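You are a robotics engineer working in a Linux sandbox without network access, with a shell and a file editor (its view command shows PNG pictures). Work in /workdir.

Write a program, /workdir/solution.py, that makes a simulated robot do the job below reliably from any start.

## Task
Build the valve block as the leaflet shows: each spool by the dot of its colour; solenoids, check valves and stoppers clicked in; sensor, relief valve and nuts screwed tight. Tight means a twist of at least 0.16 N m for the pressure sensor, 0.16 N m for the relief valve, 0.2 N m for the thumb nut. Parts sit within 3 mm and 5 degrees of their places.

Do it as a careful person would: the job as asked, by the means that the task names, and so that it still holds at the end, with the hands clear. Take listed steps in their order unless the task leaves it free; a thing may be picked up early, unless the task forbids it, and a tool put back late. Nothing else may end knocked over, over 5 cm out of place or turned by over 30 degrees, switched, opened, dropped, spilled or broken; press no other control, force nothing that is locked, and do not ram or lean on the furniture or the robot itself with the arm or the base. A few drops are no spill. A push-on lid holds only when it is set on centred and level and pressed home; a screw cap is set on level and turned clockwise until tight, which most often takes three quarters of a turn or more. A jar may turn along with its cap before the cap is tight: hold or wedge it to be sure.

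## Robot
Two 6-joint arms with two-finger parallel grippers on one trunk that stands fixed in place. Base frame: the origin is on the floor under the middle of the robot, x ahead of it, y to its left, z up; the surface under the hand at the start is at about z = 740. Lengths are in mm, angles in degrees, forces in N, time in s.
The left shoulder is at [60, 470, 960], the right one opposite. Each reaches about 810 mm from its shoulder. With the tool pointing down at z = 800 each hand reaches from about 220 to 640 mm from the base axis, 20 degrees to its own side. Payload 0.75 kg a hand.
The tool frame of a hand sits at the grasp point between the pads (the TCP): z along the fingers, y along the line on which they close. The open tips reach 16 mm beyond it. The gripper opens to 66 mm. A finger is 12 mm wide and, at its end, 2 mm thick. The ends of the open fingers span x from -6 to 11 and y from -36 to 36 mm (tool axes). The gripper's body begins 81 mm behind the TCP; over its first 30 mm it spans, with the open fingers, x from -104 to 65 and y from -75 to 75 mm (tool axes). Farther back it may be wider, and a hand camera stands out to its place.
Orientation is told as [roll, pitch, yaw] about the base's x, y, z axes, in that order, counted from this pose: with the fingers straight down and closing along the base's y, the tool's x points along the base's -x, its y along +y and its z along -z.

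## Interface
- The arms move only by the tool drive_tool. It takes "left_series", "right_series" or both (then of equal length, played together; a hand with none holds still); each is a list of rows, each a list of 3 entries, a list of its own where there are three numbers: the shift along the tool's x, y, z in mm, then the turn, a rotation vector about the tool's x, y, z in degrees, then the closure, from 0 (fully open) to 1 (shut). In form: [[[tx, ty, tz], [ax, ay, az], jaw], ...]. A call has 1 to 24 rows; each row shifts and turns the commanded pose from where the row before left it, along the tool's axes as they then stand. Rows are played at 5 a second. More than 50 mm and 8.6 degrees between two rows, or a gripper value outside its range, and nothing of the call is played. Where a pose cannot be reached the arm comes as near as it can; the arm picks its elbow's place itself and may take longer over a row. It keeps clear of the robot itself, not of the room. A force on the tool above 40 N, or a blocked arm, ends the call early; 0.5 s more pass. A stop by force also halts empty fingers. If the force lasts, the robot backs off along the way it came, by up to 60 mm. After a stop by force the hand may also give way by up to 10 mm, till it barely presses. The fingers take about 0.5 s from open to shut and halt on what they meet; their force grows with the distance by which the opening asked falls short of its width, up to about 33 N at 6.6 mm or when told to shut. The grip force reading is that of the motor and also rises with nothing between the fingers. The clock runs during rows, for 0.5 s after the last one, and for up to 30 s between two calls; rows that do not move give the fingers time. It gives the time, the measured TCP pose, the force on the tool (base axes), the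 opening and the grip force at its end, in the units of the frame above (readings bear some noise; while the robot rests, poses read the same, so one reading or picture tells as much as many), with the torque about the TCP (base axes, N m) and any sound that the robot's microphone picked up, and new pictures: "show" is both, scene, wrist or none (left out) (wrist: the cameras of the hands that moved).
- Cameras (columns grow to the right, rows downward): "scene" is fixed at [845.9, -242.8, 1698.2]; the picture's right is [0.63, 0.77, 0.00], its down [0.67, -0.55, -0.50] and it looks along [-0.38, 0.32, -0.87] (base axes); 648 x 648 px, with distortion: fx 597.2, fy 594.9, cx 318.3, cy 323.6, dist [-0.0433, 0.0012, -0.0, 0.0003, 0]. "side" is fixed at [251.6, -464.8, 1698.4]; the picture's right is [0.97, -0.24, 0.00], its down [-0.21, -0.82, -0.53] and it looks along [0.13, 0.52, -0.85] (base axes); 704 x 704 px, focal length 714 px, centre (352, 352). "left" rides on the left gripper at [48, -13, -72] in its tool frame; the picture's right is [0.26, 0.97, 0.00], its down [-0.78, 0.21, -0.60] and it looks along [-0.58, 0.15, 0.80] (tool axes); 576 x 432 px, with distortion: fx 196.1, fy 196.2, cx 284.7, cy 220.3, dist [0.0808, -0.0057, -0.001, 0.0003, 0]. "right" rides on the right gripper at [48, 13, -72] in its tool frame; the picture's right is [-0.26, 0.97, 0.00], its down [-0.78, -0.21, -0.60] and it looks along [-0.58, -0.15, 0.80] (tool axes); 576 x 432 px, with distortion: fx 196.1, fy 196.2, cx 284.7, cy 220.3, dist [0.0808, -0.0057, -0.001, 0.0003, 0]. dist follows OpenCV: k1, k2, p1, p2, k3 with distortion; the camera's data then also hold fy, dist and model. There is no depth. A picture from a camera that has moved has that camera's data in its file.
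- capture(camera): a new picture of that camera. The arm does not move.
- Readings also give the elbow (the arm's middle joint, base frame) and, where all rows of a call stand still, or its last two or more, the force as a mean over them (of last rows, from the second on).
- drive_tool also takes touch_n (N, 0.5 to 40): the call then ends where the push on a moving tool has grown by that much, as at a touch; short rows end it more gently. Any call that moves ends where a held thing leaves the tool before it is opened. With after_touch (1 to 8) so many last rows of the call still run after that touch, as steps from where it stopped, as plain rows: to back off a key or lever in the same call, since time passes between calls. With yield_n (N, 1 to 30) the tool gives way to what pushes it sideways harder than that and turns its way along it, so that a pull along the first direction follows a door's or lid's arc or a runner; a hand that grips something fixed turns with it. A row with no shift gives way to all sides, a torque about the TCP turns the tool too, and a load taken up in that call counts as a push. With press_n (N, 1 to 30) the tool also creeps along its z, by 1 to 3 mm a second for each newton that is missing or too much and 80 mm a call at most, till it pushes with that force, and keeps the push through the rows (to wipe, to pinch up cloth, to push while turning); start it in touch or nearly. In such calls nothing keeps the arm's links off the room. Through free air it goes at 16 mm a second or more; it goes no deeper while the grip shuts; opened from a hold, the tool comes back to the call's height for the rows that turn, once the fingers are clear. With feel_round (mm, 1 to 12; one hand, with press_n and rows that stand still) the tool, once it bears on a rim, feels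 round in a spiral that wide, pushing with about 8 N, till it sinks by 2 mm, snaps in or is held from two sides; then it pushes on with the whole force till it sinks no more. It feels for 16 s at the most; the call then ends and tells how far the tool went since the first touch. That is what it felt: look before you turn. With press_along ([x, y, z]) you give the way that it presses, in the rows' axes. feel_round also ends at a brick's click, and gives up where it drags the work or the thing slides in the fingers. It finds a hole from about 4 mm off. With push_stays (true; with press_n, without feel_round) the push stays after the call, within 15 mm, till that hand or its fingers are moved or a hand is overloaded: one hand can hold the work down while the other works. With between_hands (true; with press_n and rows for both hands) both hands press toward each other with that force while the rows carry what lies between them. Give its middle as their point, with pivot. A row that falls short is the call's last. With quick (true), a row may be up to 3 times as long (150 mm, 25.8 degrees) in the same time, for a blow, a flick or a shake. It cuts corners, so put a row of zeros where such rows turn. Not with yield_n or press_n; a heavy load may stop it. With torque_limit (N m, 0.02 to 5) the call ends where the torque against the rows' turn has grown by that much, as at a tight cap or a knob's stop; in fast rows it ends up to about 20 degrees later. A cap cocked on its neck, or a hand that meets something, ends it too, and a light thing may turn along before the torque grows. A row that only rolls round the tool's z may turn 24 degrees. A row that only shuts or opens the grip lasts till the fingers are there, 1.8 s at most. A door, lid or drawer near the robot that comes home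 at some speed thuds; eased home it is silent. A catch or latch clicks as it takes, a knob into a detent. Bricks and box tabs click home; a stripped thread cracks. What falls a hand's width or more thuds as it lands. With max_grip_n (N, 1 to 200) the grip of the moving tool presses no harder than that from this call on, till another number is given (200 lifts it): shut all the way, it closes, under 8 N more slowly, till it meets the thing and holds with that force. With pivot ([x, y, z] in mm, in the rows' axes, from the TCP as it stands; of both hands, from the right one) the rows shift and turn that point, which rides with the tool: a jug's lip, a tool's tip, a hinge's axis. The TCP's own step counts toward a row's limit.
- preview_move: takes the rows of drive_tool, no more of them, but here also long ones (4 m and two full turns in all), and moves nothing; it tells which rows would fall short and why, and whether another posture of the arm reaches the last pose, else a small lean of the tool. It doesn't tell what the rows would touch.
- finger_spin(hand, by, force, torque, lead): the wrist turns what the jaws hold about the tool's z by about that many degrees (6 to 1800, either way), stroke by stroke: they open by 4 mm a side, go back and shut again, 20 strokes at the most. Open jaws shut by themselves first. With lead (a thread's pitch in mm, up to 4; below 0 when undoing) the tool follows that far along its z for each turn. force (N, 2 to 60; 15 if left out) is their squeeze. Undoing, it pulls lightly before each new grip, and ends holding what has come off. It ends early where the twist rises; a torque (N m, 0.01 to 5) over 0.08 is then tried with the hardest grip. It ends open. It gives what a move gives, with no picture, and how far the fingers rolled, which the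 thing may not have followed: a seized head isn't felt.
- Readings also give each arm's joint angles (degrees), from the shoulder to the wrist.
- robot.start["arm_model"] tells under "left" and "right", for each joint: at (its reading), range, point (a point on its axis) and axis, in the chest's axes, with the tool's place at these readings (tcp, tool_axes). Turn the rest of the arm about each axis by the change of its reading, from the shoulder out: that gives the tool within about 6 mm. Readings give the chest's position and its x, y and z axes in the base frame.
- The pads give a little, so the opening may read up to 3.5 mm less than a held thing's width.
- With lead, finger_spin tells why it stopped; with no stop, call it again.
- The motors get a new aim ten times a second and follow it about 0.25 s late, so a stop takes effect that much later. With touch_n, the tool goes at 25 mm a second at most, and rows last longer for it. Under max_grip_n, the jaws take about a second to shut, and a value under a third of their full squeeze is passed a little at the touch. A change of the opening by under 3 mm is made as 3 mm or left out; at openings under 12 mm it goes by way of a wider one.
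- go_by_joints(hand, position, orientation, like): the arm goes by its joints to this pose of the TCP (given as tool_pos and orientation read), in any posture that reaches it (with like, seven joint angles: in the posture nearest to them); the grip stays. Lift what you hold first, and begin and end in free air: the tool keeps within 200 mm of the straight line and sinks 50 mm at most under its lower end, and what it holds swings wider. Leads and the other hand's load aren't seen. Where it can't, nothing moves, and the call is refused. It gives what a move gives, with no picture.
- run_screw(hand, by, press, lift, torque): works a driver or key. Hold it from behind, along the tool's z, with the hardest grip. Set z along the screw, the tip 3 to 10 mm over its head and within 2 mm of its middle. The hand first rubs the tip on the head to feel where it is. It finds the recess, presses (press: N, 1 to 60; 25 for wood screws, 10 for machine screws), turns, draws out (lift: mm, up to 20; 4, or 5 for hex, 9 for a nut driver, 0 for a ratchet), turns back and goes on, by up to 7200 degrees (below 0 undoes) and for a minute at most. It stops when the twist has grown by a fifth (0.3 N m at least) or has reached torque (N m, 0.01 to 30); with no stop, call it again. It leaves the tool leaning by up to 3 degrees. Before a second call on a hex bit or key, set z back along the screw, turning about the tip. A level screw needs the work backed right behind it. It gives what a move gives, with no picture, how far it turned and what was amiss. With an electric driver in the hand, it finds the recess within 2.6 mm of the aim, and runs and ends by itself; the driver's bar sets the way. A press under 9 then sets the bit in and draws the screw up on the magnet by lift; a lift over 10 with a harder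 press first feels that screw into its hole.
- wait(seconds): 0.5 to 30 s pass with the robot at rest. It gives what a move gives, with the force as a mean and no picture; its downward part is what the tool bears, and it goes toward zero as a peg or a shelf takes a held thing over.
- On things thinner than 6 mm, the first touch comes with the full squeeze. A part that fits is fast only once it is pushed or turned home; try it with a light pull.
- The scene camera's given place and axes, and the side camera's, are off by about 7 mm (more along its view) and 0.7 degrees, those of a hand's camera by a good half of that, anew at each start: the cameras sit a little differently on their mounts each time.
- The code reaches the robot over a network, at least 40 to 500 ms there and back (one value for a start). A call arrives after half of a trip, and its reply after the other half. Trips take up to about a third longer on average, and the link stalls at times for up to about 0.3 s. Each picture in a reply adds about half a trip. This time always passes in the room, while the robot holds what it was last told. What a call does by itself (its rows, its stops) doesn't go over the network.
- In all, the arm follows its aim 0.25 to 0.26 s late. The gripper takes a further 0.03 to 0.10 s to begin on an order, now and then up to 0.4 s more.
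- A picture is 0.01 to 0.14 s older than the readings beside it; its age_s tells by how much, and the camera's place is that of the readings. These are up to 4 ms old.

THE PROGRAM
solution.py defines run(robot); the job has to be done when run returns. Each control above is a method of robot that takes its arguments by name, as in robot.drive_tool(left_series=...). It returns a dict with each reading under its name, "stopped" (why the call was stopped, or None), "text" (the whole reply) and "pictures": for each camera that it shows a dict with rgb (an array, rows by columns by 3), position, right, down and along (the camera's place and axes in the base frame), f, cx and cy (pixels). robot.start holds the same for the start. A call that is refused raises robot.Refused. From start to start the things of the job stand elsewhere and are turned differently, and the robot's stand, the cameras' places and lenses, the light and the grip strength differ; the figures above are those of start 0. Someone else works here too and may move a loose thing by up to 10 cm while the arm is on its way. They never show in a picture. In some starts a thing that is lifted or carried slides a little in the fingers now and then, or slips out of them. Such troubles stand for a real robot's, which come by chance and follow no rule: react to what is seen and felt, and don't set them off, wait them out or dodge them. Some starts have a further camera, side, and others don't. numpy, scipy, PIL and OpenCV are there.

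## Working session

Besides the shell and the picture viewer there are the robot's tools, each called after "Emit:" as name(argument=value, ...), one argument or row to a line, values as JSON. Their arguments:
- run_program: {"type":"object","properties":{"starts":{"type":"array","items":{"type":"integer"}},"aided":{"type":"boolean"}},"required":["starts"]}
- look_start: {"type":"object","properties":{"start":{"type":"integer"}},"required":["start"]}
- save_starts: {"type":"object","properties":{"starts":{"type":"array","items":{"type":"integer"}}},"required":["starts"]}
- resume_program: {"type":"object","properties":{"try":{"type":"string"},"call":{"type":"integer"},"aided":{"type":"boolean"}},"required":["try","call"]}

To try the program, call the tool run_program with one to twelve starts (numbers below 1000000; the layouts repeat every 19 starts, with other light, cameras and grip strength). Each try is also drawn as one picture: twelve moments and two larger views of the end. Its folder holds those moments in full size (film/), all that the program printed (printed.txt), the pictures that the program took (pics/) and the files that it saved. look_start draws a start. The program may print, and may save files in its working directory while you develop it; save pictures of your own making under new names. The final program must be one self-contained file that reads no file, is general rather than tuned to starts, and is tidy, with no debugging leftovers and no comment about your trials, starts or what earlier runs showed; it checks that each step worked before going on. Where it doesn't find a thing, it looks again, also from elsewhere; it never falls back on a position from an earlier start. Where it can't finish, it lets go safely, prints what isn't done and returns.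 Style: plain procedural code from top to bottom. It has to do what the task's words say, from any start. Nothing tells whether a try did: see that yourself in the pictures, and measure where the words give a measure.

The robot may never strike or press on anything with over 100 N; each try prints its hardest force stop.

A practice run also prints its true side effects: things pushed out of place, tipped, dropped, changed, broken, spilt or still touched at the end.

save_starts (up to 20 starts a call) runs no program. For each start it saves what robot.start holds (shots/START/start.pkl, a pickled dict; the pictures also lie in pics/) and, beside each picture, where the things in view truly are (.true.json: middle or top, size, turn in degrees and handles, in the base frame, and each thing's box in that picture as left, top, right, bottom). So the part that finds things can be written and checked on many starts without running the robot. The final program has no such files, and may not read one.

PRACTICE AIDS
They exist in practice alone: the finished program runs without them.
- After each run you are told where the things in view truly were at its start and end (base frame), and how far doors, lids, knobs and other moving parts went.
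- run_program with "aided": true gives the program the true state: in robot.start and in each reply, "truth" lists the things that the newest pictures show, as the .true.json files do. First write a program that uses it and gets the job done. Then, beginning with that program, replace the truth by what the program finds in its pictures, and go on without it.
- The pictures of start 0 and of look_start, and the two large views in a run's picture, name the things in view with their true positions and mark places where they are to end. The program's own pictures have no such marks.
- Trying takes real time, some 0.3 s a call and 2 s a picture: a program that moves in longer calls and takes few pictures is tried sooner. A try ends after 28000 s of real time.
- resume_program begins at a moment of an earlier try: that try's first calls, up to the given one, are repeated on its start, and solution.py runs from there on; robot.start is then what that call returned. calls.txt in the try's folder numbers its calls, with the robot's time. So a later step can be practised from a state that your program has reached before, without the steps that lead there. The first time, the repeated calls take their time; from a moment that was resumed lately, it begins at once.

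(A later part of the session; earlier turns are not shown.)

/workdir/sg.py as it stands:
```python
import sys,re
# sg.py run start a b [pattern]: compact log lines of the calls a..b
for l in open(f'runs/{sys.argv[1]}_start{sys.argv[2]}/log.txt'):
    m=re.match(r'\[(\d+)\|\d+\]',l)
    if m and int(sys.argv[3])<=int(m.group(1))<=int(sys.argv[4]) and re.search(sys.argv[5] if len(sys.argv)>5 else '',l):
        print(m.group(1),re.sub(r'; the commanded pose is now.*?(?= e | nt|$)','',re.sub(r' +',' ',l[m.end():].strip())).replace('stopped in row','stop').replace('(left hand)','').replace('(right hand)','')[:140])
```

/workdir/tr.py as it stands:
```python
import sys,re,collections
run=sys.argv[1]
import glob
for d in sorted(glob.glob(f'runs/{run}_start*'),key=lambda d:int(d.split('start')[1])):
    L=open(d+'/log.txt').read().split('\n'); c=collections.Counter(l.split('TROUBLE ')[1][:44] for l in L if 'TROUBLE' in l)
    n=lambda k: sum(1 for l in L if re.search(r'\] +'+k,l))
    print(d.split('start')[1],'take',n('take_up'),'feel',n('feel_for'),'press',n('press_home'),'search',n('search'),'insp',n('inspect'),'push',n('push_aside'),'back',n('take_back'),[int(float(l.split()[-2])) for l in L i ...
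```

Emit:
run_program(
  starts=[88,89,90,91,92,94,95,96,97,98,99,207],
  aided=true,
)

```text
start 88: the program ran to its end; ended at 1477 s after 636 calls; force stops 0; side effects: none; picture: runs/033_start88/film.png
truly, at the start (base frame, mm): red spool middle [289.0, 297.0, 764.0], turned 126.0 degrees; blue spool middle [391.0, 477.0, 764.0], turned -18.0 degrees; red spool middle [459.0, 253.0, 764.0], turned -22.0 degrees; blue spool middle [364.0, 397.0, 764.0], turned 58.0 degrees; oil strainer middle [395.0, -103.0, 763.0], turned 3.0 degrees; retaining strap middle [320.0, 100.0, 758.0], turned -90.0 degrees; shift solenoid middle [381.0, 326.0, 754.0], turned -176.0 degrees; shift solenoid middle [287.0, 437.0, 754.0], turned 73.0 degrees; shift solenoid middle [621.0, 363.0, 754.0], turned -129.0 degrees; shift solenoid middle [545.0, 103.0, 754.0], turned -106.0 degrees; check valve middle [374.0, -56.0, 748.0], turned -71.0 degrees; port stopper middle [264.0, -59.0, 751.0], turned 146.0 degrees; thumb nut middle [416.0, -158.0, 753.0], turned -120.0 degrees; check valve middle [318.0, -125.0, 748.0], turned -151.0 degrees; port stopper middle [361.0, -277.0, 751.0], turned -162.0 degrees; thumb nut middle [559.0, -291.0, 754.0], turned 106.0 degrees
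truly, at the end (base frame, mm): red spool middle [467.0, 78.0, 784.0], turned 121.0 degrees; blue spool middle [467.0, 34.0, 784.0], turned -98.0 degrees; red spool middle [467.0, 166.0, 784.0], turned -75.0 degrees; blue spool middle [467.0, 122.0, 784.0], turned 37.0 degrees; oil strainer middle [417.0, 190.0, 784.0], turned 135.0 degrees; retaining strap middle [467.0, 100.0, 840.0], turned -90.0 degrees; shift solenoid middle [467.0, 122.0, 820.0], turned 101.0 degrees; shift solenoid middle [467.0, 166.0, 820.0], turned -114.0 degrees; shift solenoid middle [467.0, 78.0, 820.0], turned -148.0 degrees; shift solenoid middle [467.0, 34.0, 820.0], turned 78.0 degrees; check valve middle [417.0, 46.0, 793.0], turned 155.0 degrees; port stopper middle [417.0, 82.0, 798.0], turned -136.0 degrees; thumb nut middle [467.0, 196.0, 857.0], turned -75.0 degrees; check valve middle [417.0, 154.0, 793.0], turned -148.0 degrees; port stopper middle [417.0, 118.0, 798.0], turned 99.0 degrees; thumb nut middle [467.0, 4.0, 857.0], turned 131.0 degrees
The nut is tight after 2228 degrees.
The nut is tight after 2220 degrees.
The sensor is tight after 1102 degrees.
The relief valve is tight after 1140 degrees.
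The valve block is built.

start 89: the program ran to its end; ended at 1693 s after 673 calls; force stops 0; side effects: none; picture: runs/033_start89/film.png
truly, at the start (base frame, mm): red spool middle [275.0, 31.0, 764.0], turned -162.0 degrees; blue spool middle [426.0, 191.0, 764.0], turned -174.0 degrees; red spool middle [271.0, -99.0, 764.0], turned -114.0 degrees; blue spool middle [274.0, 91.0, 764.0], turned -143.0 degrees; oil strainer middle [566.0, -171.0, 763.0], turned 45.0 degrees; retaining strap middle [320.0, -200.0, 758.0], turned -90.0 degrees; shift solenoid middle [373.0, 259.0, 754.0], turned -98.0 degrees; shift solenoid middle [638.0, 138.0, 754.0], turned 136.0 degrees; shift solenoid middle [280.0, -30.0, 754.0], turned 140.0 degrees; shift solenoid middle [337.0, 48.0, 754.0], turned -40.0 degrees; check valve middle [286.0, -348.0, 748.0], turned -92.0 degrees; port stopper middle [275.0, -443.0, 751.0], turned -170.0 degrees; thumb nut middle [580.0, -388.0, 753.0], turned 4.0 degrees; check valve middle [268.0, -507.0, 748.0], turned -23.0 degrees; port stopper middle [354.0, -452.0, 751.0], turned 126.0 degrees; thumb nut middle [607.0, -321.0, 753.0], turned -130.0 degrees
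truly, at the end (base frame, mm): blue spool middle [467.0, -266.0, 784.0], turned 42.0 degrees; red spool middle [467.0, -222.0, 784.0], turned -145.0 degrees; oil strainer middle [417.0, -110.0, 784.0], turned 45.0 degrees; retaining strap middle [467.0, -200.0, 840.0], turned -90.0 degrees; shift solenoid middle [467.0, -178.0, 820.0], turned -165.0 degrees; shift solenoid middle [467.0, -134.0, 820.0], turned 97.0 degrees; shift solenoid middle [467.0, -222.0, 820.0], turned 132.0 degrees; shift solenoid middle [467.0, -266.0, 820.0], turned 96.0 degrees; check valve middle [417.0, -254.0, 794.0], turned 132.0 degrees; port stopper middle [417.0, -218.0, 798.0], turned -168.0 degrees; thumb nut middle [467.0, -296.0, 857.0], turned -17.0 degrees; check valve middle [417.0, -146.0, 794.0], turned -101.0 degrees; port stopper middle [417.0, -182.0, 798.0], turned 125.0 degrees; thumb nut middle [467.0, -104.0, 857.0], turned -135.0 degrees; pressure sensor middle [417.0, -110.0, 815.0], turned 131.0 degrees; relief valve middle [417.0, -290.0, 803.0], turned 49.0 degrees
The nut is tight after 2205 degrees.
The nut is tight after 2190 degrees.
The sensor is tight after 1102 degrees.
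The relief valve is tight after 1088 degrees.
The valve block is built.

start 90: the program ran to its end; ended at 1576 s after 676 calls; force stops 0; side effects: none; picture: runs/033_start90/film.png
truly, at the start (base frame, mm): red spool middle [460.0, 346.0, 768.0], turned -90.0 degrees; blue spool middle [471.0, 515.0, 764.0], turned -11.0 degrees; red spool middle [375.0, 292.0, 764.0], turned 34.0 degrees; blue spool middle [382.0, 365.0, 764.0], turned -171.0 degrees; oil strainer middle [578.0, -206.0, 763.0], turned 162.0 degrees; retaining strap middle [320.0, 100.0, 758.0], turned -90.0 degrees; shift solenoid middle [360.0, 442.0, 754.0], turned 126.0 degrees; shift solenoid middle [312.0, 356.0, 754.0], turned 33.0 degrees; shift solenoid middle [530.0, 174.0, 757.0], turned 23.0 degrees; shift solenoid middle [303.0, 271.0, 754.0], turned -32.0 degrees; check valve middle [416.0, -134.0, 748.0], turned -42.0 degrees; port stopper middle [360.0, -124.0, 751.0], turned -81.0 degrees; thumb nut middle [418.0, -303.0, 753.0], turned 3.0 degrees; check valve middle [458.0, -178.0, 759.0], turned -90.0 degrees; port stopper middle [520.0, -337.0, 751.0], turned -137.0 degrees; thumb nut middle [306.0, -172.0, 753.0], turned 174.0 degrees
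truly, at the end (base frame, mm): red spool middle [467.0, 166.0, 784.0], turned -166.0 degrees; blue spool middle [467.0, 122.0, 784.0], turned -54.0 degrees; red spool middle [467.0, 78.0, 784.0], turned 14.0 degrees; blue spool middle [467.0, 34.0, 784.0], turned 121.0 degrees; oil strainer middle [417.0, 190.0, 784.0], turned 135.0 degrees; retaining strap middle [467.0, 101.0, 840.0], turned -90.0 degrees; shift solenoid middle [467.0, 166.0, 820.0], turned 90.0 degrees; shift solenoid middle [467.0, 78.0, 820.0], turned 59.0 degrees; shift solenoid middle [467.0, 34.0, 820.0], turned 78.0 degrees; shift solenoid middle [467.0, 122.0, 820.0], turned 80.0 degrees; check valve middle [417.0, 46.0, 793.0], turned -174.0 degrees; port stopper middle [417.0, 82.0, 798.0], turned -122.0 degrees; thumb nut middle [467.0, 196.0, 857.0], turned 34.0 degrees; check valve middle [417.0, 154.0, 793.0], turned -174.0 degrees; port stopper middle [417.0, 118.0, 798.0], turned 163.0 degrees; thumb nut middle [467.0, 4.0, 857.0], turned 97.0 degrees
The nut is tight after 2280 degrees.
The nut is tight after 2205 degrees.
The sensor is tight after 1110 degrees.
The relief valve is tight after 1088 degrees.
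The valve block is built.

start 91: the program ran to its end; ended at 1575 s after 631 calls; force stops 2, the hardest at 48 N; side effects: vb relief on the floor; picture: runs/033_start91/film.png
truly, at the start (base frame, mm): red spool middle [273.0, 271.0, 764.0], turned -98.0 degrees; blue spool middle [389.0, 370.0, 764.0], turned -138.0 degrees; red spool middle [366.0, 119.0, 764.0], turned 28.0 degrees; blue spool middle [423.0, 292.0, 764.0], turned 131.0 degrees; oil strainer middle [366.0, -181.0, 763.0], turned -94.0 degrees; retaining strap middle [320.0, 0.0, 758.0], turned -90.0 degrees; shift solenoid middle [635.0, 182.0, 754.0], turned 26.0 degrees; shift solenoid middle [537.0, 423.0, 754.0], turned 53.0 degrees; shift solenoid middle [290.0, 161.0, 754.0], turned -136.0 degrees; shift solenoid middle [621.0, 371.0, 754.0], turned -37.0 degrees; check valve middle [608.0, -36.0, 748.0], turned -128.0 degrees; port stopper middle [260.0, -235.0, 751.0], turned 145.0 degrees; thumb nut middle [603.0, -97.0, 753.0], turned 94.0 degrees; check valve middle [458.0, -278.0, 759.0], turned -90.0 degrees; port stopper middle [455.0, -150.0, 752.0], turned 147.0 degrees; thumb nut middle [331.0, -223.0, 753.0], turned -27.0 degrees
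truly, at the end (base frame, mm): red spool middle [467.0, 66.0, 784.0], turned -143.0 degrees; blue spool middle [467.0, -66.0, 784.0], turned -10.0 degrees; red spool middle [467.0, -22.0, 784.0], turned 2.0 degrees; blue spool middle [467.0, 22.0, 784.0], turned 104.0 degrees; oil strainer middle [417.0, 90.0, 784.0], turned 64.0 degrees; retaining strap middle [467.0, 0.0, 840.0], turned -90.0 degrees; shift solenoid middle [467.0, -22.0, 820.0], turned 100.0 degrees; shift solenoid middle [467.0, 66.0, 820.0], turned 80.0 degrees; shift solenoid middle [467.0, 22.0, 820.0], turned -171.0 degrees; shift solenoid middle [467.0, -66.0, 820.0], turned 125.0 degrees; check valve middle [608.0, -36.0, 748.0], turned -128.0 degrees; port stopper middle [260.0, -235.0, 751.0], turned 145.0 degrees; thumb nut middle [467.0, 96.0, 857.0], turned 96.0 degrees; check valve middle [458.0, -278.0, 759.0], turned -90.0 degrees; port stopper middle [455.0, -150.0, 752.0], turned 147.0 degrees; thumb nut middle [467.0, -96.0, 857.0], turned -47.0 degrees
The nut is tight after 2190 degrees.
The nut is tight after 2205 degrees.
The sensor is tight after 1110 degrees.
Not done: relief valve, check valve, check valve, stopper, stopper

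start 92: the program ran to its end; ended at 1793 s after 718 calls; force stops 0; side effects: none; picture: runs/033_start92/film.png
truly, at the start (base frame, mm): red spool middle [460.0, 146.0, 768.0], turned -90.0 degrees; blue spool middle [580.0, 283.0, 764.0], turned -119.0 degrees; red spool middle [456.0, 53.0, 764.0], turned -7.0 degrees; blue spool middle [366.0, 205.0, 764.0], turned 15.0 degrees; oil strainer middle [551.0, -167.0, 763.0], turned 162.0 degrees; retaining strap middle [320.0, -100.0, 758.0], turned -90.0 degrees; shift solenoid middle [612.0, 149.0, 754.0], turned -107.0 degrees; shift solenoid middle [348.0, 145.0, 754.0], turned 97.0 degrees; shift solenoid middle [588.0, 43.0, 754.0], turned -62.0 degrees; shift solenoid middle [572.0, -47.0, 754.0], turned 49.0 degrees; check valve middle [293.0, -253.0, 748.0], turned 121.0 degrees; port stopper middle [326.0, -393.0, 751.0], turned 109.0 degrees; thumb nut middle [487.0, -225.0, 765.0], turned 72.0 degrees; check valve middle [380.0, -294.0, 748.0], turned 71.0 degrees; port stopper middle [425.0, -548.0, 751.0], turned 178.0 degrees; thumb nut middle [568.0, -255.0, 753.0], turned 170.0 degrees
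truly, at the end (base frame, mm): red spool middle [467.0, -34.0, 784.0], turned -37.0 degrees; blue spool middle [467.0, -78.0, 784.0], turned -173.0 degrees; red spool middle [467.0, -122.0, 784.0], turned 1.0 degrees; blue spool middle [467.0, -166.0, 784.0], turned -140.0 degrees; oil strainer middle [417.0, -10.0, 784.0], turned 133.0 degrees; retaining strap middle [468.0, -100.0, 840.0], turned -90.0 degrees; shift solenoid middle [467.0, -78.0, 820.0], turned 90.0 degrees; shift solenoid middle [467.0, -34.0, 820.0], turned -44.0 degrees; shift solenoid middle [467.0, -166.0, 820.0], turned -101.0 degrees; shift solenoid middle [467.0, -122.0, 820.0], turned -102.0 degrees; check valve middle [417.0, -154.0, 793.0], turned 30.0 degrees; port stopper middle [417.0, -118.0, 798.0], turned -121.0 degrees; thumb nut middle [467.0, -4.0, 857.0], turned -10.0 degrees; check valve middle [417.0, -46.0, 794.0], turned -109.0 degrees; port stopper middle [417.0, -82.0, 798.0], turned -137.0 degrees; thumb nut middle [467.0, -196.0, 857.0], turned 149.0 degrees
The nut is tight after 2220 degrees.
The nut is tight after 2332 degrees.
The sensor is tight after 1095 degrees.
The relief valve is tight after 1095 degrees.
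The valve block is built.

start 94: the program ran to its end; ended at 1903 s after 779 calls; force stops 0; side effects: none; picture: runs/033_start94/film.png
truly, at the start (base frame, mm): red spool middle [424.0, 386.0, 764.0], turned -100.0 degrees; blue spool middle [353.0, 354.0, 764.0], turned 9.0 degrees; red spool middle [368.0, 274.0, 764.0], turned -62.0 degrees; blue spool middle [460.0, 404.0, 768.0], turned -90.0 degrees; oil strainer middle [472.0, -364.0, 763.0], turned 60.0 degrees; retaining strap middle [320.0, 100.0, 758.0], turned -90.0 degrees; shift solenoid middle [386.0, 548.0, 754.0], turned -52.0 degrees; shift solenoid middle [625.0, 357.0, 754.0], turned -79.0 degrees; shift solenoid middle [572.0, 145.0, 754.0], turned -14.0 degrees; shift solenoid middle [583.0, -1.0, 754.0], turned -64.0 degrees; check valve middle [350.0, -43.0, 748.0], turned 71.0 degrees; port stopper middle [263.0, -215.0, 751.0], turned -160.0 degrees; thumb nut middle [372.0, -175.0, 753.0], turned 147.0 degrees; check valve middle [458.0, -178.0, 759.0], turned -90.0 degrees; port stopper middle [430.0, -333.0, 750.0], turned 48.0 degrees; thumb nut middle [604.0, -197.0, 753.0], turned -176.0 degrees
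truly, at the end (base frame, mm): red spool middle [467.0, 166.0, 784.0], turned -171.0 degrees; blue spool middle [467.0, 122.0, 784.0], turned -7.0 degrees; red spool middle [467.0, 78.0, 784.0], turned -77.0 degrees; blue spool middle [467.0, 34.0, 784.0], turned -133.0 degrees; oil strainer middle [417.0, 190.0, 784.0], turned -10.0 degrees; retaining strap middle [467.0, 100.0, 840.0], turned -90.0 degrees; shift solenoid middle [467.0, 78.0, 820.0], turned 65.0 degrees; shift solenoid middle [467.0, 122.0, 820.0], turned 69.0 degrees; shift solenoid middle [467.0, 34.0, 820.0], turned 79.0 degrees; shift solenoid middle [467.0, 166.0, 820.0], turned 100.0 degrees; check valve middle [417.0, 46.0, 793.0], turned 169.0 degrees; port stopper middle [417.0, 82.0, 798.0], turned 73.0 degrees; thumb nut middle [467.0, 4.0, 857.0], turned 135.0 degrees; check valve middle [417.0, 154.0, 793.0], turned 28.0 degrees; port stopper middle [417.0, 118.0, 798.0], turned 93.0 degrees; thumb nut middle [467.0, 196.0, 857.0], turned -137.0 degrees
The nut is tight after 2220 degrees.
The nut is tight after 2198 degrees.
The sensor is tight after 1110 degrees.
The relief valve is tight after 1095 degrees.
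The valve block is built.

start 95: the program ran to its end; ended at 1666 s after 709 calls; force stops 0; side effects: none; picture: runs/033_start95/film.png
truly, at the start (base frame, mm): red spool middle [460.0, 346.0, 768.0], turned -90.0 degrees; blue spool middle [609.0, 486.0, 764.0], turned -44.0 degrees; red spool middle [485.0, 253.0, 764.0], turned -166.0 degrees; blue spool middle [460.0, 404.0, 768.0], turned -90.0 degrees; oil strainer middle [553.0, 138.0, 763.0], turned -94.0 degrees; retaining strap middle [320.0, 100.0, 758.0], turned -90.0 degrees; shift solenoid middle [675.0, 340.0, 754.0], turned -20.0 degrees; shift solenoid middle [277.0, 328.0, 754.0], turned 5.0 degrees; shift solenoid middle [353.0, 258.0, 754.0], turned 97.0 degrees; shift solenoid middle [597.0, 97.0, 754.0], turned -82.0 degrees; check valve middle [363.0, -65.0, 748.0], turned -12.0 degrees; port stopper middle [542.0, 52.0, 751.0], turned -148.0 degrees; thumb nut middle [305.0, -83.0, 753.0], turned -144.0 degrees; check valve middle [357.0, -234.0, 748.0], turned -83.0 degrees; port stopper middle [344.0, -133.0, 751.0], turned -49.0 degrees; thumb nut middle [351.0, -300.0, 753.0], turned -10.0 degrees
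truly, at the end (base frame, mm): red spool middle [467.0, 78.0, 784.0], turned -120.0 degrees; blue spool middle [467.0, 34.0, 784.0], turned -94.0 degrees; red spool middle [467.0, 166.0, 784.0], turned 134.0 degrees; blue spool middle [467.0, 122.0, 784.0], turned -119.0 degrees; oil strainer middle [417.0, 190.0, 784.0], turned -91.0 degrees; retaining strap middle [467.0, 100.0, 840.0], turned -90.0 degrees; shift solenoid middle [467.0, 166.0, 820.0], turned 78.0 degrees; shift solenoid middle [467.0, 34.0, 820.0], turned 67.0 degrees; shift solenoid middle [467.0, 122.0, 820.0], turned -136.0 degrees; shift solenoid middle [467.0, 78.0, 820.0], turned 84.0 degrees; check valve middle [417.0, 154.0, 793.0], turned -123.0 degrees; port stopper middle [417.0, 118.0, 798.0], turned -139.0 degrees; thumb nut middle [467.0, 4.0, 857.0], turned 153.0 degrees; check valve middle [417.0, 46.0, 794.0], turned 168.0 degrees; port stopper middle [417.0, 82.0, 798.0], turned 106.0 degrees; thumb nut middle [467.0, 196.0, 857.0], turned -5.0 degrees
The nut is tight after 2280 degrees.
The nut is tight after 2198 degrees.
The sensor is tight after 1088 degrees.
The relief valve is tight after 1080 degrees.
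The valve block is built.

start 96: the program ran to its end; ended at 1675 s after 653 calls; force stops 0; side effects: none; picture: runs/033_start96/film.png
truly, at the start (base frame, mm): red spool middle [350.0, 332.0, 764.0], turned 164.0 degrees; blue spool middle [370.0, 419.0, 764.0], turned 121.0 degrees; red spool middle [368.0, 186.0, 764.0], turned -119.0 degrees; blue spool middle [353.0, 379.0, 764.0], turned 154.0 degrees; oil strainer middle [675.0, -265.0, 763.0], turned 76.0 degrees; retaining strap middle [370.0, 50.0, 758.0], turned -90.0 degrees; shift solenoid middle [476.0, 512.0, 754.0], turned -144.0 degrees; shift solenoid middle [600.0, 32.0, 754.0], turned -49.0 degrees; shift solenoid middle [628.0, 163.0, 754.0], turned 68.0 degrees; shift solenoid middle [691.0, 484.0, 754.0], turned 23.0 degrees; check valve middle [413.0, -194.0, 748.0], turned 9.0 degrees; port stopper middle [654.0, -91.0, 751.0], turned 47.0 degrees; thumb nut middle [412.0, -35.0, 753.0], turned 58.0 degrees; check valve middle [354.0, -219.0, 748.0], turned 99.0 degrees; port stopper middle [685.0, -328.0, 751.0], turned 32.0 degrees; thumb nut middle [556.0, -380.0, 753.0], turned 92.0 degrees
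truly, at the end (base frame, mm): red spool middle [517.0, 28.0, 784.0], turned -15.0 degrees; blue spool middle [517.0, 72.0, 784.0], turned -135.0 degrees; red spool middle [517.0, 116.0, 784.0], turned -165.0 degrees; blue spool middle [517.0, -16.0, 784.0], turned -79.0 degrees; oil strainer middle [467.0, 140.0, 784.0], turned 82.0 degrees; retaining strap middle [518.0, 50.0, 840.0], turned -90.0 degrees; shift solenoid middle [517.0, 28.0, 820.0], turned 113.0 degrees; shift solenoid middle [517.0, -16.0, 820.0], turned 125.0 degrees; shift solenoid middle [517.0, 72.0, 820.0], turned 101.0 degrees; shift solenoid middle [517.0, 116.0, 820.0], turned 6.0 degrees; check valve middle [467.0, -4.0, 793.0], turned 170.0 degrees; port stopper middle [467.0, 68.0, 798.0], turned 66.0 degrees; thumb nut middle [517.0, 146.0, 857.0], turned -95.0 degrees; check valve middle [467.0, 104.0, 794.0], turned -134.0 degrees; port stopper middle [467.0, 32.0, 798.0], turned 61.0 degrees; thumb nut middle [517.0, -46.0, 857.0], turned 92.0 degrees
The nut is tight after 2265 degrees.
The nut is tight after 2235 degrees.
The sensor is tight after 1110 degrees.
The relief valve is tight after 1178 degrees.
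The valve block is built.

start 97: the program ran to its end; ended at 1517 s after 631 calls; force stops 0; side effects: none; picture: runs/033_start97/film.png
truly, at the start (base frame, mm): red spool middle [377.0, 124.0, 764.0], turned -147.0 degrees; blue spool middle [346.0, 316.0, 764.0], turned -95.0 degrees; red spool middle [362.0, 9.0, 764.0], turned -95.0 degrees; blue spool middle [277.0, 120.0, 764.0], turned 116.0 degrees; oil strainer middle [277.0, -314.0, 763.0], turned 135.0 degrees; retaining strap middle [320.0, -100.0, 758.0], turned -90.0 degrees; shift solenoid middle [540.0, 329.0, 754.0], turned 47.0 degrees; shift solenoid middle [329.0, 134.0, 754.0], turned 102.0 degrees; shift solenoid middle [598.0, -138.0, 754.0], turned 9.0 degrees; shift solenoid middle [556.0, -43.0, 754.0], turned -116.0 degrees; check valve middle [371.0, -250.0, 748.0], turned -98.0 degrees; port stopper middle [319.0, -362.0, 751.0], turned 158.0 degrees; thumb nut middle [489.0, -444.0, 769.0], turned 170.0 degrees; check valve middle [304.0, -245.0, 748.0], turned 11.0 degrees; port stopper middle [362.0, -425.0, 751.0], turned 135.0 degrees; thumb nut middle [519.0, -496.0, 769.0], turned 130.0 degrees
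truly, at the end (base frame, mm): red spool middle [467.0, -34.0, 784.0], turned -164.0 degrees; blue spool middle [467.0, -166.0, 784.0], turned 112.0 degrees; red spool middle [467.0, -122.0, 784.0], turned -116.0 degrees; blue spool middle [467.0, -78.0, 784.0], turned 97.0 degrees; oil strainer middle [417.0, -10.0, 784.0], turned 177.0 degrees; retaining strap middle [467.0, -100.0, 840.0], turned -90.0 degrees; shift solenoid middle [467.0, -34.0, 820.0], turned -174.0 degrees; shift solenoid middle [467.0, -166.0, 820.0], turned 101.0 degrees; shift solenoid middle [467.0, -122.0, 820.0], turned -111.0 degrees; shift solenoid middle [467.0, -78.0, 820.0], turned 31.0 degrees; check valve middle [417.0, -46.0, 794.0], turned -96.0 degrees; port stopper middle [417.0, -82.0, 798.0], turned -81.0 degrees; thumb nut middle [467.0, -4.0, 857.0], turned -174.0 degrees; check valve middle [417.0, -154.0, 793.0], turned 96.0 degrees; port stopper middle [417.0, -118.0, 798.0], turned -91.0 degrees; thumb nut middle [467.0, -196.0, 857.0], turned 135.0 degrees
The nut is tight after 2205 degrees.
The nut is tight after 2288 degrees.
The sensor is tight after 1110 degrees.
The relief valve is tight after 1095 degrees.
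The valve block is built.

start 98: the program ran to its end; ended at 1554 s after 678 calls; force stops 0; side effects: none; picture: runs/033_start98/film.png
truly, at the start (base frame, mm): red spool middle [356.0, 313.0, 764.0], turned -63.0 degrees; blue spool middle [485.0, 544.0, 764.0], turned -15.0 degrees; red spool middle [304.0, 273.0, 764.0], turned 112.0 degrees; blue spool middle [429.0, 545.0, 764.0], turned -6.0 degrees; oil strainer middle [612.0, 283.0, 763.0], turned 47.0 degrees; retaining strap middle [370.0, 150.0, 758.0], turned -90.0 degrees; shift solenoid middle [441.0, 631.0, 754.0], turned 91.0 degrees; shift solenoid middle [633.0, 129.0, 754.0], turned -51.0 degrees; shift solenoid middle [427.0, 315.0, 757.0], turned 104.0 degrees; shift solenoid middle [450.0, 456.0, 754.0], turned 140.0 degrees; check valve middle [462.0, -16.0, 748.0], turned 104.0 degrees; port stopper middle [578.0, 32.0, 751.0], turned -22.0 degrees; thumb nut middle [444.0, -57.0, 753.0], turned -19.0 degrees; check valve middle [375.0, -122.0, 748.0], turned -54.0 degrees; port stopper middle [634.0, 25.0, 751.0], turned -88.0 degrees; thumb nut middle [555.0, -210.0, 769.0], turned -164.0 degrees
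truly, at the end (base frame, mm): red spool middle [517.0, 216.0, 784.0], turned -88.0 degrees; blue spool middle [517.0, 172.0, 784.0], turned -53.0 degrees; red spool middle [517.0, 128.0, 784.0], turned 112.0 degrees; blue spool middle [517.0, 84.0, 784.0], turned 87.0 degrees; oil strainer middle [467.0, 240.0, 784.0], turned 33.0 degrees; retaining strap middle [517.0, 150.0, 840.0], turned -90.0 degrees; shift solenoid middle [517.0, 216.0, 820.0], turned -114.0 degrees; shift solenoid middle [517.0, 84.0, 820.0], turned 101.0 degrees; shift solenoid middle [517.0, 128.0, 820.0], turned -149.0 degrees; shift solenoid middle [517.0, 172.0, 820.0], turned 71.0 degrees; check valve middle [467.0, 96.0, 793.0], turned 102.0 degrees; port stopper middle [467.0, 132.0, 798.0], turned -35.0 degrees; thumb nut middle [517.0, 54.0, 857.0], turned -53.0 degrees; check valve middle [467.0, 204.0, 793.0], turned -120.0 degrees; port stopper middle [467.0, 168.0, 798.0], turned -174.0 degrees; thumb nut middle [517.0, 246.0, 857.0], turned 69.0 degrees
The nut is tight after 2280 degrees.
The nut is tight after 2220 degrees.
The sensor is tight after 1095 degrees.
The relief valve is tight after 1102 degrees.
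The valve block is built.

start 99: the program ran to its end; ended at 1472 s after 574 calls; force stops 0; side effects: none; picture: runs/033_start99/film.png
truly, at the start (base frame, mm): red spool middle [272.0, 103.0, 764.0], turned -126.0 degrees; blue spool middle [424.0, 271.0, 764.0], turned 86.0 degrees; red spool middle [346.0, 5.0, 764.0], turned -130.0 degrees; blue spool middle [203.0, 75.0, 764.0], turned -33.0 degrees; oil strainer middle [559.0, -85.0, 763.0], turned -75.0 degrees; retaining strap middle [270.0, -150.0, 758.0], turned -90.0 degrees; shift solenoid middle [293.0, 239.0, 754.0], turned -166.0 degrees; shift solenoid middle [523.0, 78.0, 754.0], turned -124.0 degrees; shift solenoid middle [533.0, 165.0, 754.0], turned 161.0 degrees; shift solenoid middle [519.0, -33.0, 754.0], turned -70.0 degrees; check valve middle [369.0, -412.0, 748.0], turned 75.0 degrees; port stopper middle [641.0, -456.0, 751.0], turned -108.0 degrees; thumb nut middle [504.0, -291.0, 753.0], turned -134.0 degrees; check valve middle [374.0, -476.0, 748.0], turned 86.0 degrees; port stopper middle [292.0, -391.0, 751.0], turned -116.0 degrees; thumb nut middle [428.0, -491.0, 769.0], turned -41.0 degrees
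truly, at the end (base frame, mm): red spool middle [417.0, -84.0, 784.0], turned -143.0 degrees; blue spool middle [417.0, -216.0, 784.0], turned 80.0 degrees; red spool middle [417.0, -172.0, 784.0], turned -154.0 degrees; blue spool middle [417.0, -128.0, 784.0], turned 30.0 degrees; oil strainer middle [367.0, -60.0, 784.0], turned -57.0 degrees; retaining strap middle [417.0, -150.0, 840.0], turned -90.0 degrees; shift solenoid middle [417.0, -172.0, 820.0], turned 144.0 degrees; shift solenoid middle [417.0, -216.0, 820.0], turned -80.0 degrees; shift solenoid middle [417.0, -84.0, 820.0], turned 87.0 degrees; shift solenoid middle [417.0, -128.0, 820.0], turned 64.0 degrees; check valve middle [367.0, -96.0, 794.0], turned -171.0 degrees; port stopper middle [367.0, -168.0, 798.0], turned -61.0 degrees; thumb nut middle [417.0, -54.0, 857.0], turned -150.0 degrees; check valve middle [367.0, -204.0, 793.0], turned 128.0 degrees; port stopper middle [367.0, -132.0, 798.0], turned -122.0 degrees; thumb nut middle [417.0, -246.0, 857.0], turned -46.0 degrees
The nut is tight after 2205 degrees.
The nut is tight after 2190 degrees.
The sensor is tight after 1095 degrees.
The relief valve is tight after 1110 degrees.
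The valve block is built.

start 207: the program ran to its end; ended at 1611 s after 716 calls; force stops 3, the hardest at 49 N; side effects: none; picture: runs/033_start207/film.png
truly, at the start (base frame, mm): red spool middle [351.0, 111.0, 764.0], turned -116.0 degrees; blue spool middle [554.0, 317.0, 764.0], turned 138.0 degrees; red spool middle [392.0, 97.0, 764.0], turned 19.0 degrees; blue spool middle [269.0, 163.0, 764.0], turned 166.0 degrees; oil strainer middle [348.0, -399.0, 763.0], turned 4.0 degrees; retaining strap middle [320.0, -100.0, 758.0], turned -90.0 degrees; shift solenoid middle [273.0, 68.0, 754.0], turned -86.0 degrees; shift solenoid middle [668.0, 111.0, 754.0], turned -4.0 degrees; shift solenoid middle [300.0, 328.0, 754.0], turned 7.0 degrees; shift solenoid middle [624.0, 195.0, 754.0], turned -32.0 degrees; check valve middle [455.0, -250.0, 748.0], turned -131.0 degrees; port stopper middle [614.0, -352.0, 751.0], turned 102.0 degrees; thumb nut middle [503.0, -346.0, 769.0], turned 64.0 degrees; check valve middle [567.0, -371.0, 748.0], turned 41.0 degrees; port stopper middle [303.0, -277.0, 751.0], turned 69.0 degrees; thumb nut middle [508.0, -535.0, 753.0], turned 82.0 degrees
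truly, at the end (base frame, mm): red spool middle [467.0, -34.0, 784.0], turned -126.0 degrees; blue spool middle [467.0, -166.0, 784.0], turned 15.0 degrees; red spool middle [467.0, -122.0, 784.0], turned 0.0 degrees; blue spool middle [467.0, -78.0, 784.0], turned 135.0 degrees; oil strainer middle [417.0, -10.0, 784.0], turned 26.0 degrees; retaining strap middle [468.0, -100.0, 840.0], turned -90.0 degrees; shift solenoid middle [467.0, -166.0, 820.0], turned -91.0 degrees; shift solenoid middle [467.0, -122.0, 820.0], turned -79.0 degrees; shift solenoid middle [467.0, -78.0, 820.0], turned 143.0 degrees; shift solenoid middle [467.0, -34.0, 820.0], turned 80.0 degrees; check valve middle [417.0, -154.0, 794.0], turned -178.0 degrees; port stopper middle [417.0, -118.0, 798.0], turned 83.0 degrees; thumb nut middle [467.0, -4.0, 857.0], turned 77.0 degrees; check valve middle [417.0, -46.0, 793.0], turned -96.0 degrees; port stopper middle [417.0, -82.0, 798.0], turned 39.0 degrees; thumb nut middle [467.0, -196.0, 857.0], turned -160.0 degrees
The nut is tight after 2460 degrees.
The nut is tight after 2295 degrees.
The sensor is tight after 1110 degrees.
The relief valve is tight after 1095 degrees.
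The valve block is built.
```

```bash
cd /workdir; python3 tr.py 033; grep -nE 'best_move <(left|right) relief|TROUBLE|make_room|push_aside|thud|stopped in' runs/033_start91/log.txt | cut -c1-170 | head -40; echo; grep -E 'stopped in|TROUBLE' runs/033_start207/log.txt | grep -v torque | cut -c1-190
```

```text
88 take 21 feel 0 press 2 search 0 insp 0 push 0 back 0 [2227, 2220, 1102, 1140] {}
89 take 24 feel 0 press 0 search 0 insp 0 push 0 back 0 [2205, 2190, 1102, 1087] {'the relief valve did not go in': 1}
90 take 20 feel 1 press 2 search 0 insp 0 push 0 back 0 [2280, 2205, 1110, 1087] {}
91 take 17 feel 0 press 0 search 23 insp 2 push 0 back 1 [2190, 2205, 1110] {'the arm was stopped on its way: stopped in r': 1, 'the relief valve is not in its seat': 1}
92 take 26 feel 0 press 1 search 4 insp 0 push 0 back 0 [2220, 2332, 1095, 1095] {'the arm was stopped on its way: stopped in r': 2, 'the solenoid slipped in the fingers': 1, 'the check valve slipped in the fingers': 1}
94 take 22 feel 0 press 2 search 0 insp 0 push 0 back 0 [2220, 2197, 1110, 1095] {'the stopper did not go in': 1}
95 take 23 feel 0 press 1 search 0 insp 0 push 0 back 0 [2280, 2197, 1087, 1080] {}
96 take 21 feel 0 press 1 search 0 insp 0 push 0 back 0 [2265, 2235, 1110, 1177] {}
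97 take 22 feel 0 press 0 search 0 insp 0 push 0 back 0 [2205, 2287, 1110, 1095] {}
98 take 24 feel 0 press 2 search 1 insp 0 push 0 back 0 [2280, 2220, 1095, 1102] {'the fingers did not get down beside the sens': 1}
99 take 22 feel 0 press 0 search 0 insp 0 push 0 back 0 [2205, 2190, 1095, 1110] {}
207 take 27 feel 0 press 1 search 0 insp 0 push 0 back 0 [2460, 2295, 1110, 1095] {'the fingers did not get down beside the chec': 3}
83:[49|244]   . l 7 21.8,62.4,14.4 m -0.0,-0.3,-44.4 F 0,-1,0 T-0.06 w14.3 stopped in row 7 (left hand): the force on the tool passed its limit at 48 N (the readings   PI
90:[52|248]   . l 24 22.5,62.5,15.7 m 135.8,-30.1,-17.7 F -2,1,1 T0.97 w15.9 stopped in row 5 (left hand): the force on the tool passed its limit at 40 N (the readings   
93:[54|251]   TROUBLE the arm was stopped on its way: stopped in row 5 (left hand): the force on the tool passed its limit at 40 N (the readings are from after the stop);
477:[286|735]   . r 24 22.7,-95.8,76.2 m 0.8,0.2,2.1 F 0,1,1 T-0.23 w24.8 stopped in row 7 (right hand): the torque grew by the amount asked; the commanded pose is     e 
480:[289|739]   . r 24 22.7,-95.9,70.9 m 0.4,0.5,-2.4 F -0,0,2 T-0.23 w24.7 stopped in row 4 (right hand): the torque grew by the amount asked; the commanded pose is     
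547:[336|862]   . l 24 21.7,94.6,76.3 m -0.4,-1.3,2.2 F 1,-0,1 T-0.20 w24.7 stopped in row 8 (left hand): the torque grew by the amount asked; the commanded pose is n    
550:[339|866]   . l 24 21.9,95.1,75.9 m -0.2,-0.8,2.6 F 2,-1,2 T-0.32 w25.0 stopped in row 5 (left hand): the torque grew by the amount asked; the commanded pose is n    
664:[415|1021]   . l 14 -27.9,90.3,38.0 m -0.2,0.5,2.0 F -1,1,1 T-0.27 w24.4 stopped in row 5 (left hand): the torque grew by the amount asked; the commanded pose is n   
667:[418|1025]   . l 13 -28.1,90.4,37.2 m -0.1,0.2,1.5 F -0,0,0 T-0.21 w24.4 stopped in row 4 (left hand): the torque grew by the amount asked; the commanded pose is n   
675:[421|1029]   = best_move <right relief valve 600,-285,753 b-98 cost 0/16 -> table 364,-617,754> 
697:[435|1061]   = best_move <right relief valve 364,-617,754 b-60 cost 0/6 -> seat 425,-90,806> 
753:[479|1136]   . r 7 -34.0,-84.6,86.9 m 0.3,0.6,-1.4 F -1,-0,-1 T0.00 w34.5   thud, thud, thud PIC nt
766:[483|1146]    TROUBLE the relief valve is not in its seat
927:[591|1454]  make_room <relief valve 822,-614,756 t95 y48 sh0.25>
1064:[631|1575] END rss 281 {'survey': 36, 'fetch_early': 3, 'best_move': 11, 'review': 6, 'look_before': 16, 'take_up': 5, 'find_hole': 1, 'lead_in': 1, 'held_by_hole': 

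[43|250]    TROUBLE the fingers did not get down beside the check valve
[53|283]    . r 5 12.7,-143.7,-13.3 m 2.8,8.5,24.4 F 1,0,1 T-0.03 w48.1 stopped in row 5 (right hand): the force on the tool passed its limit at 40 N (the reading    
[55|285]    . r 2 14.8,-142.2,-14.0 m 5.1,10.2,26.4 F -0,-0,0 T0.01 w48.1 stopped in row 2 (right hand): the force on the tool passed its limit at 41 N (the reading    
[57|287]    . r 2 16.3,-141.8,-14.2 m 6.6,10.6,28.7 F -3,-2,6 T0.10 w48.3 stopped in row 2 (right hand): the force on the tool passed its limit at 49 N (the reading    
[59|290]    TROUBLE the fingers did not get down beside the check valve
[71|329]    TROUBLE the fingers did not get down beside the check valve
```

```bash
cd /workdir && python3 sg.py 033 91 40 58 '^(?!.*loose <)' | cut -c1-170; echo ...; python3 sg.py 033 91 435 486 '^(?!.*loose <)' | cut -c1-170
```

```text
40 . l 3 22.1,62.3,26.3 m -0.0,1.1,-8.7 F 1,-2,1 T0.01 w10.7 e 0.1,-1.3,-0.4 t1 y-143
40 = find_hole 475.0,61.2,847.0
41 . l 1 22.0,62.0,17.7 m -0.0,0.8,-3.8 F 1,0,1 T-0.02 w10.7 e 0.1,-0.9,-0.7 t0 y-143
42 . l 1 22.1,62.0,17.4 m 0.2,0.6,-4.1 F 0,-0,-1 T0.01 w10.7 e 0.1,-0.9,-0.4 t0 y-143
42 = lead_in True
42 held_by_hole left
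43 . l 1 22.1,62.0,17.2 m 0.0,0.0,-0.2 F 1,-1,0 T0.04 w10.7 e 0.1,-1.0,-0.2 t0 y-143
44 . l 3 22.9,61.3,14.7 m -5.2,-0.7,-2.5 F -8,6,1 T0.07 w10.7 e -0.4,-0.6,-0.8 t1 y-143
45 . l 3 21.2,62.7,18.2 m 5.1,0.7,1.1 F 8,-6,-2 T0.00 w10.7 e 0.7,-1.5,-0.2 t0 y-143
46 . l 1 21.7,62.4,17.0 m -0.4,0.4,-0.1 F -4,3,-0 T0.05 w10.7 e 0.4,-1.3,-0.1 t0 y-143
46 = held_by_hole True
47 . l 1 21.6,62.6,15.3 m -0.1,0.1,-1.7 F 4,-5,-1 T0.01 w10.7 e 0.5,-1.4,-0.3 t0 y-143
48 . l 2 21.8,62.6,13.8 m 0.1,0.1,-3.2 F 0,-1,-0 T-0.02 w14.0 e 0.2,-1.4,-0.9 t0 y-143
49 . l 7 21.8,62.4,14.4 m -0.0,-0.3,-44.4 F 0,-1,0 T-0.06 w14.3 stop 7 : the force on the tool passed its limit at 48 N (the readings PIC e 0.0
50 . l 0 21.9,62.3,15.1 m 0.1,-0.4,-43.7 F -2,1,-2 T0.01 w14.0 e 0.0,0.0,0.0 t0 y-143
50 SEATED <red spool 475,66,784 t0 y0 sh0.18 sn0.15>
50 best_move [<red spool 375,119,764 t0 y0 sh0.62>] [<red spool 475,-22,784 t0 y0>]
50 = best_move <left red spool 375,119,764 b-23 cost 0/1 -> seat 475,-22,784>
50 look_before <left red spool 375,119,764 b-23 cost 0/1 -> seat 475,-22,784>
51 . l 0 22.3,62.7,14.9 m 0.3,0.4,-0.3 F 1,-1,1 T0.02 w14.0 e 0.0,0.0,0.0 t0 y-143
52 . l 24 22.5,62.5,15.7 m 135.8,-30.1,-17.7 F -2,1,1 T0.97 w15.9 stop 5 : the force on the tool passed its limit at 40 N (the readings PIC e 0
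53 . l 0 22.7,63.3,15.5 m 136.0,-29.3,-17.9 F 2,-2,2 T-0.04 w15.1 e 0.0,0.0,0.0 t0 y-143
54 . l 6 20.4,62.9,44.0 m -0.5,-0.1,-1.5 F -0,1,-2 T0.03 w65.7 e 0.0,0.0,0.0 t0 y-143
54 TROUBLE the arm was stopped on its way: stop 5 : the force on the tool passed its limit at 40 N (the readings are from after the stop)
54 best_move [<red spool 375,119,764 t0 y0 sh0.62>] [<red spool 475,-22,784 t0 y0>]
54 = best_move <left red spool 375,119,764 b-23 cost 0/1 -> seat 475,-22,784>
54 look_before <left red spool 375,119,764 b-23 cost 0/1 -> seat 475,-22,784>
55 . l 0 21.3,62.2,44.5 m 0.4,-0.9,-1.0 F 2,-3,-1 T-0.01 w65.7 e 0.0,0.0,0.0 t0 y-143
56 . l 24 -51.2,169.5,22.5 m 0.6,-0.6,0.6 F -0,-1,1 T-0.09 w65.7
57 . l 2 -52.0,169.7,21.8 m -0.2,-0.4,-0.1 F 1,0,0 T-0.07 w65.7 PIC
58 . l 20 -78.3,117.8,40.9 m 0.5,-1.3,1.4 F 2,-2,-1 T0.05 w65.7 PIC
58 review [2] <red spool 375,119,764 t0 y0 sh0.62>
58 measure <red spool 375,119,764 t0 y0 sh0.60 sn0.65> 2 e -0.5,0.3,-0.1 t0 y28
58 = look_before True
58 take_up <left red spool 375,119,764 b-23 cost 0/1 -> seat 475,-22,784>
...
435 . r 6 -69.6,-629.0,5.1 m -0.8,-0.3,-1.4 F -0,1,-2 T0.00 w34.5
435 best_move [<relief valve 364,-617,754 t90 y-30 sh0.60>] [<relief valve 425,-90,806 t0 y0>]
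435 = best_move <right relief valve 364,-617,754 b-60 cost 0/6 -> seat 425,-90,806>
435 look_before <right relief valve 364,-617,754 b-60 cost 0/6 -> seat 425,-90,806>
436 . r 0 -68.9,-629.4,5.8 m -0.1,-0.6,-0.7 F -0,-1,0 T-0.02 w34.5
437 . r 7 -83.6,-590.8,30.5 m 1.4,-0.1,-0.6 F 2,-0,-1 T0.01 w66.0 PIC
438 . r 11 -61.3,-623.4,3.4 m 0.1,-0.1,-0.8 F -2,2,1 T0.00 w66.0 PIC
438 review [2] <relief valve 364,-617,754 t90 y-30 sh0.60>
438 measure <relief valve 364,-616,753 t90 y-30 sh0.64 sn0.99> 2 nt
438 = look_before True
438 take_up <right relief valve 364,-616,753 b-60 cost 0/6 -> seat 425,-90,806>
439 . r 6 -63.3,-628.4,-24.0 m -0.1,-1.7,-0.5 F -2,1,0 T-0.05 w39.0
440 . r 5 -64.5,-629.8,-39.1 m 0.3,-0.6,1.2 F -3,3,2 T-0.02 w39.0
441 . r 1 -64.3,-629.9,-39.2 m 0.6,-0.7,2.3 F -2,1,6 T0.05 w38.9
442 . r 1 -64.2,-629.7,-39.2 m 0.8,-0.6,3.4 F 0,1,8 T0.01 w38.7
443 . r 3 -63.8,-629.3,-39.8 m 1.3,-0.1,2.7 F -1,1,6 T-0.02 w25.4
444 . r 6 -60.6,-621.5,2.1 m -0.6,1.0,-2.4 F 0,0,-3 T0.04 w25.4 nt
444 put_in right <relief valve 425,-90,806 t0 y0> 0.6,0.8,0.0
445 . r 18 -32.8,-90.7,81.6 m -1.6,-3.1,-1.1 F -2,-4,-0 T0.01 w25.4 PIC nt
445 lead_in right relief valve 421.8,-87.6,853.7
445 find_hole right relief valve 421.8,-87.6,853.7
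446 . r 6 -32.1,-88.4,60.2 m -0.9,-0.8,-1.5 F -1,-1,0 T-0.04 w25.4 nt
447 . r 7 -31.3,-86.9,64.0 m -0.1,0.7,2.2 F -0,-1,-1 T-0.03 w25.4 nt
448 . r 5 -30.1,-86.2,56.0 m 1.1,1.7,5.5 F -2,-2,4 T-0.01 w25.4 nt
449 . r 3 -30.3,-85.8,56.0 m 1.0,2.0,5.4 F -2,-2,10 T-0.01 w25.4 nt
450 . r 7 -30.3,-86.7,63.8 m 0.9,0.9,2.1 F 0,-0,-1 T-0.02 w25.4 nt
451 . r 7 -30.5,-87.7,60.6 m 0.6,-0.1,-1.1 F 1,0,-1 T-0.04 w25.4 nt
452 . r 4 -30.1,-87.0,56.2 m 1.2,0.9,5.6 F -2,-3,5 T0.04 w25.4 nt
453 . r 3 -30.2,-86.8,56.1 m 1.0,1.0,5.6 F -2,-1,12 T-0.01 w25.4 nt
454 . r 7 -32.0,-89.2,58.8 m 0.0,-0.8,-3.0 F 1,-1,-0 T-0.01 w25.4 nt
455 . r 7 -31.7,-87.9,63.2 m 0.3,0.5,1.4 F 0,-1,-0 T0.02 w25.4 nt
456 . r 5 -31.9,-87.7,55.8 m 0.2,0.9,5.3 F -4,-3,3 T-0.02 w25.4 nt
457 . r 3 -31.8,-87.7,55.9 m 0.4,0.9,5.4 F -2,0,8 T-0.08 w25.4 nt
458 . r 7 -31.6,-85.7,63.5 m -0.6,0.3,1.8 F 0,-0,-0 T-0.01 w25.4 nt
459 . r 7 -30.2,-87.3,59.3 m 0.8,-1.3,-2.4 F -2,-4,-0 T-0.01 w25.5 nt
460 . r 7 -31.6,-86.2,61.8 m -0.5,-0.2,0.0 F -0,-2,0 T-0.01 w25.5 nt
461 . r 4 -31.6,-85.6,55.2 m -0.4,0.7,4.7 F -5,-5,5 T-0.02 w25.5 nt
462 . r 3 -31.1,-85.2,55.5 m 0.0,1.1,5.0 F -3,-2,9 T-0.02 w25.5 nt
463 . r 7 -29.3,-88.1,64.0 m 0.7,1.1,2.2 F 1,0,0 T-0.02 w25.5 nt
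464 . r 7 -30.3,-89.0,61.3 m -0.3,0.2,-0.4 F 0,-1,1 T0.01 w25.5 nt
465 . r 4 -30.0,-88.6,56.1 m 0.0,0.8,5.6 F -4,-4,7 T-0.04 w25.5 nt
466 . r 3 -30.0,-89.0,55.9 m 0.1,0.4,5.4 F -3,-0,12 T-0.10 w25.5 nt
467 . r 7 -34.4,-86.0,60.6 m -0.9,1.3,-1.2 F -0,0,-1 T-0.05 w25.5 nt
468 . r 7 -32.3,-88.7,62.3 m 1.2,-1.4,0.6 F 0,0,0 T-0.03 w25.5 nt
469 . r 7 -34.0,-88.1,60.3 m -0.5,-0.8,-1.4 F -0,-2,-1 T0.02 w25.5 nt
470 . r 4 -34.1,-87.5,55.8 m -0.5,-0.0,5.2 F -4,-4,4 T-0.03 w25.5 nt
471 . r 3 -35.3,-85.7,46.8 m -1.8,1.8,-3.8 F 1,0,1 T-0.01 w25.5 nt
471 = find_hole 419.5,-87.2,853.7
472 . r 2 -35.0,-85.8,42.2 m -1.6,1.5,1.4 F -2,-4,0 T0.00 w25.5 nt
472 = lead_in True
472 held_by_hole right
473 . r 1 -34.7,-85.5,42.4 m 0.3,0.2,0.2 F -1,-1,-1 T0.03 w25.5 nt
474 . r 3 -33.0,-82.3,42.5 m -1.8,-1.5,0.2 F -5,-6,2 T0.02 w25.5 nt
475 . r 3 -36.1,-87.1,43.4 m 2.3,3.1,1.0 F 6,7,-4 T-0.01 w25.5 nt
476 . r 1 -34.4,-85.2,42.8 m -0.1,-0.3,0.3 F -2,-4,0 T0.06 w25.5 nt
476 = held_by_hole True
477 . r 1 -34.3,-85.4,42.8 m 0.0,-0.2,0.1 F -1,-3,-1 T0.01 w25.5 nt
478 . r 2 -34.4,-85.4,43.3 m -0.1,-0.1,0.5 F -0,-1,-1 T0.05 w34.5 nt
479 . r 7 -34.0,-84.6,86.9 m 0.3,0.6,-1.4 F -1,-0,-1 T0.00 w34.5 thud, thud, thud PIC nt
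479 SEATED <relief valve 425,-90,811 t0 y0 sh-1.00 sn0.98>
480 . r 10 -68.8,-105.9,80.4 m -0.7,1.1,0.7 F 1,2,-1 T-0.06 w65.5 PIC nt
480 SEATED <relief valve 425,-90,811 t0 y0 sh-1.00 sn0.99>
481 . r 10 -63.9,-62.9,81.1 m -1.1,1.0,1.3 F -1,-4,0 T0.04 w65.5 PIC nt
481 SEATED <relief valve 425,-90,811 t0 y0 sh-1.00 sn0.99>
481 take_back <relief valve 425,-90,811 t0 y0>
481 inspect <relief valve 425,-90,811 t0 y0 sh0.60>
482 . r 3 -64.1,-63.1,81.5 m -1.2,0.7,1.8 F -0,-3,-0 T-0.01 w65.5 PIC
483 . r 10 -68.6,-106.1,79.7 m -0.5,0.9,0.0 F 1,3,-1 T-0.02 w65.5 PIC
483 review [2] <relief valve 425,-90,811 t0 y0 sh0.60>
483 measure <relief valve 421,-80,815 t0 y0 sh-0.99 sn0.62> 2 nt
483 measure <stopper 465,-150,750 t90 y-23 sh0.53 sn1.02> 1 e -2.7,0.1,1.6 t11 y147
483 TROUBLE the relief valve is not in its seat
483 search relief valve
484 . r 16 -91.3,-104.2,108.3 m -0.3,0.3,0.3 F -3,-3,-1 T-0.03 w65.5 PIC
485 . r 6 -8.6,-156.6,108.5 m 0.6,-2.0,0.5 F -3,-3,0 T0.01 w65.5 PIC
486 . r 6 -37.8,-46.4,109.5 m -4.4,1.7,1.5 F -3,-4,-1 T-0.05 w65.5 PIC
```

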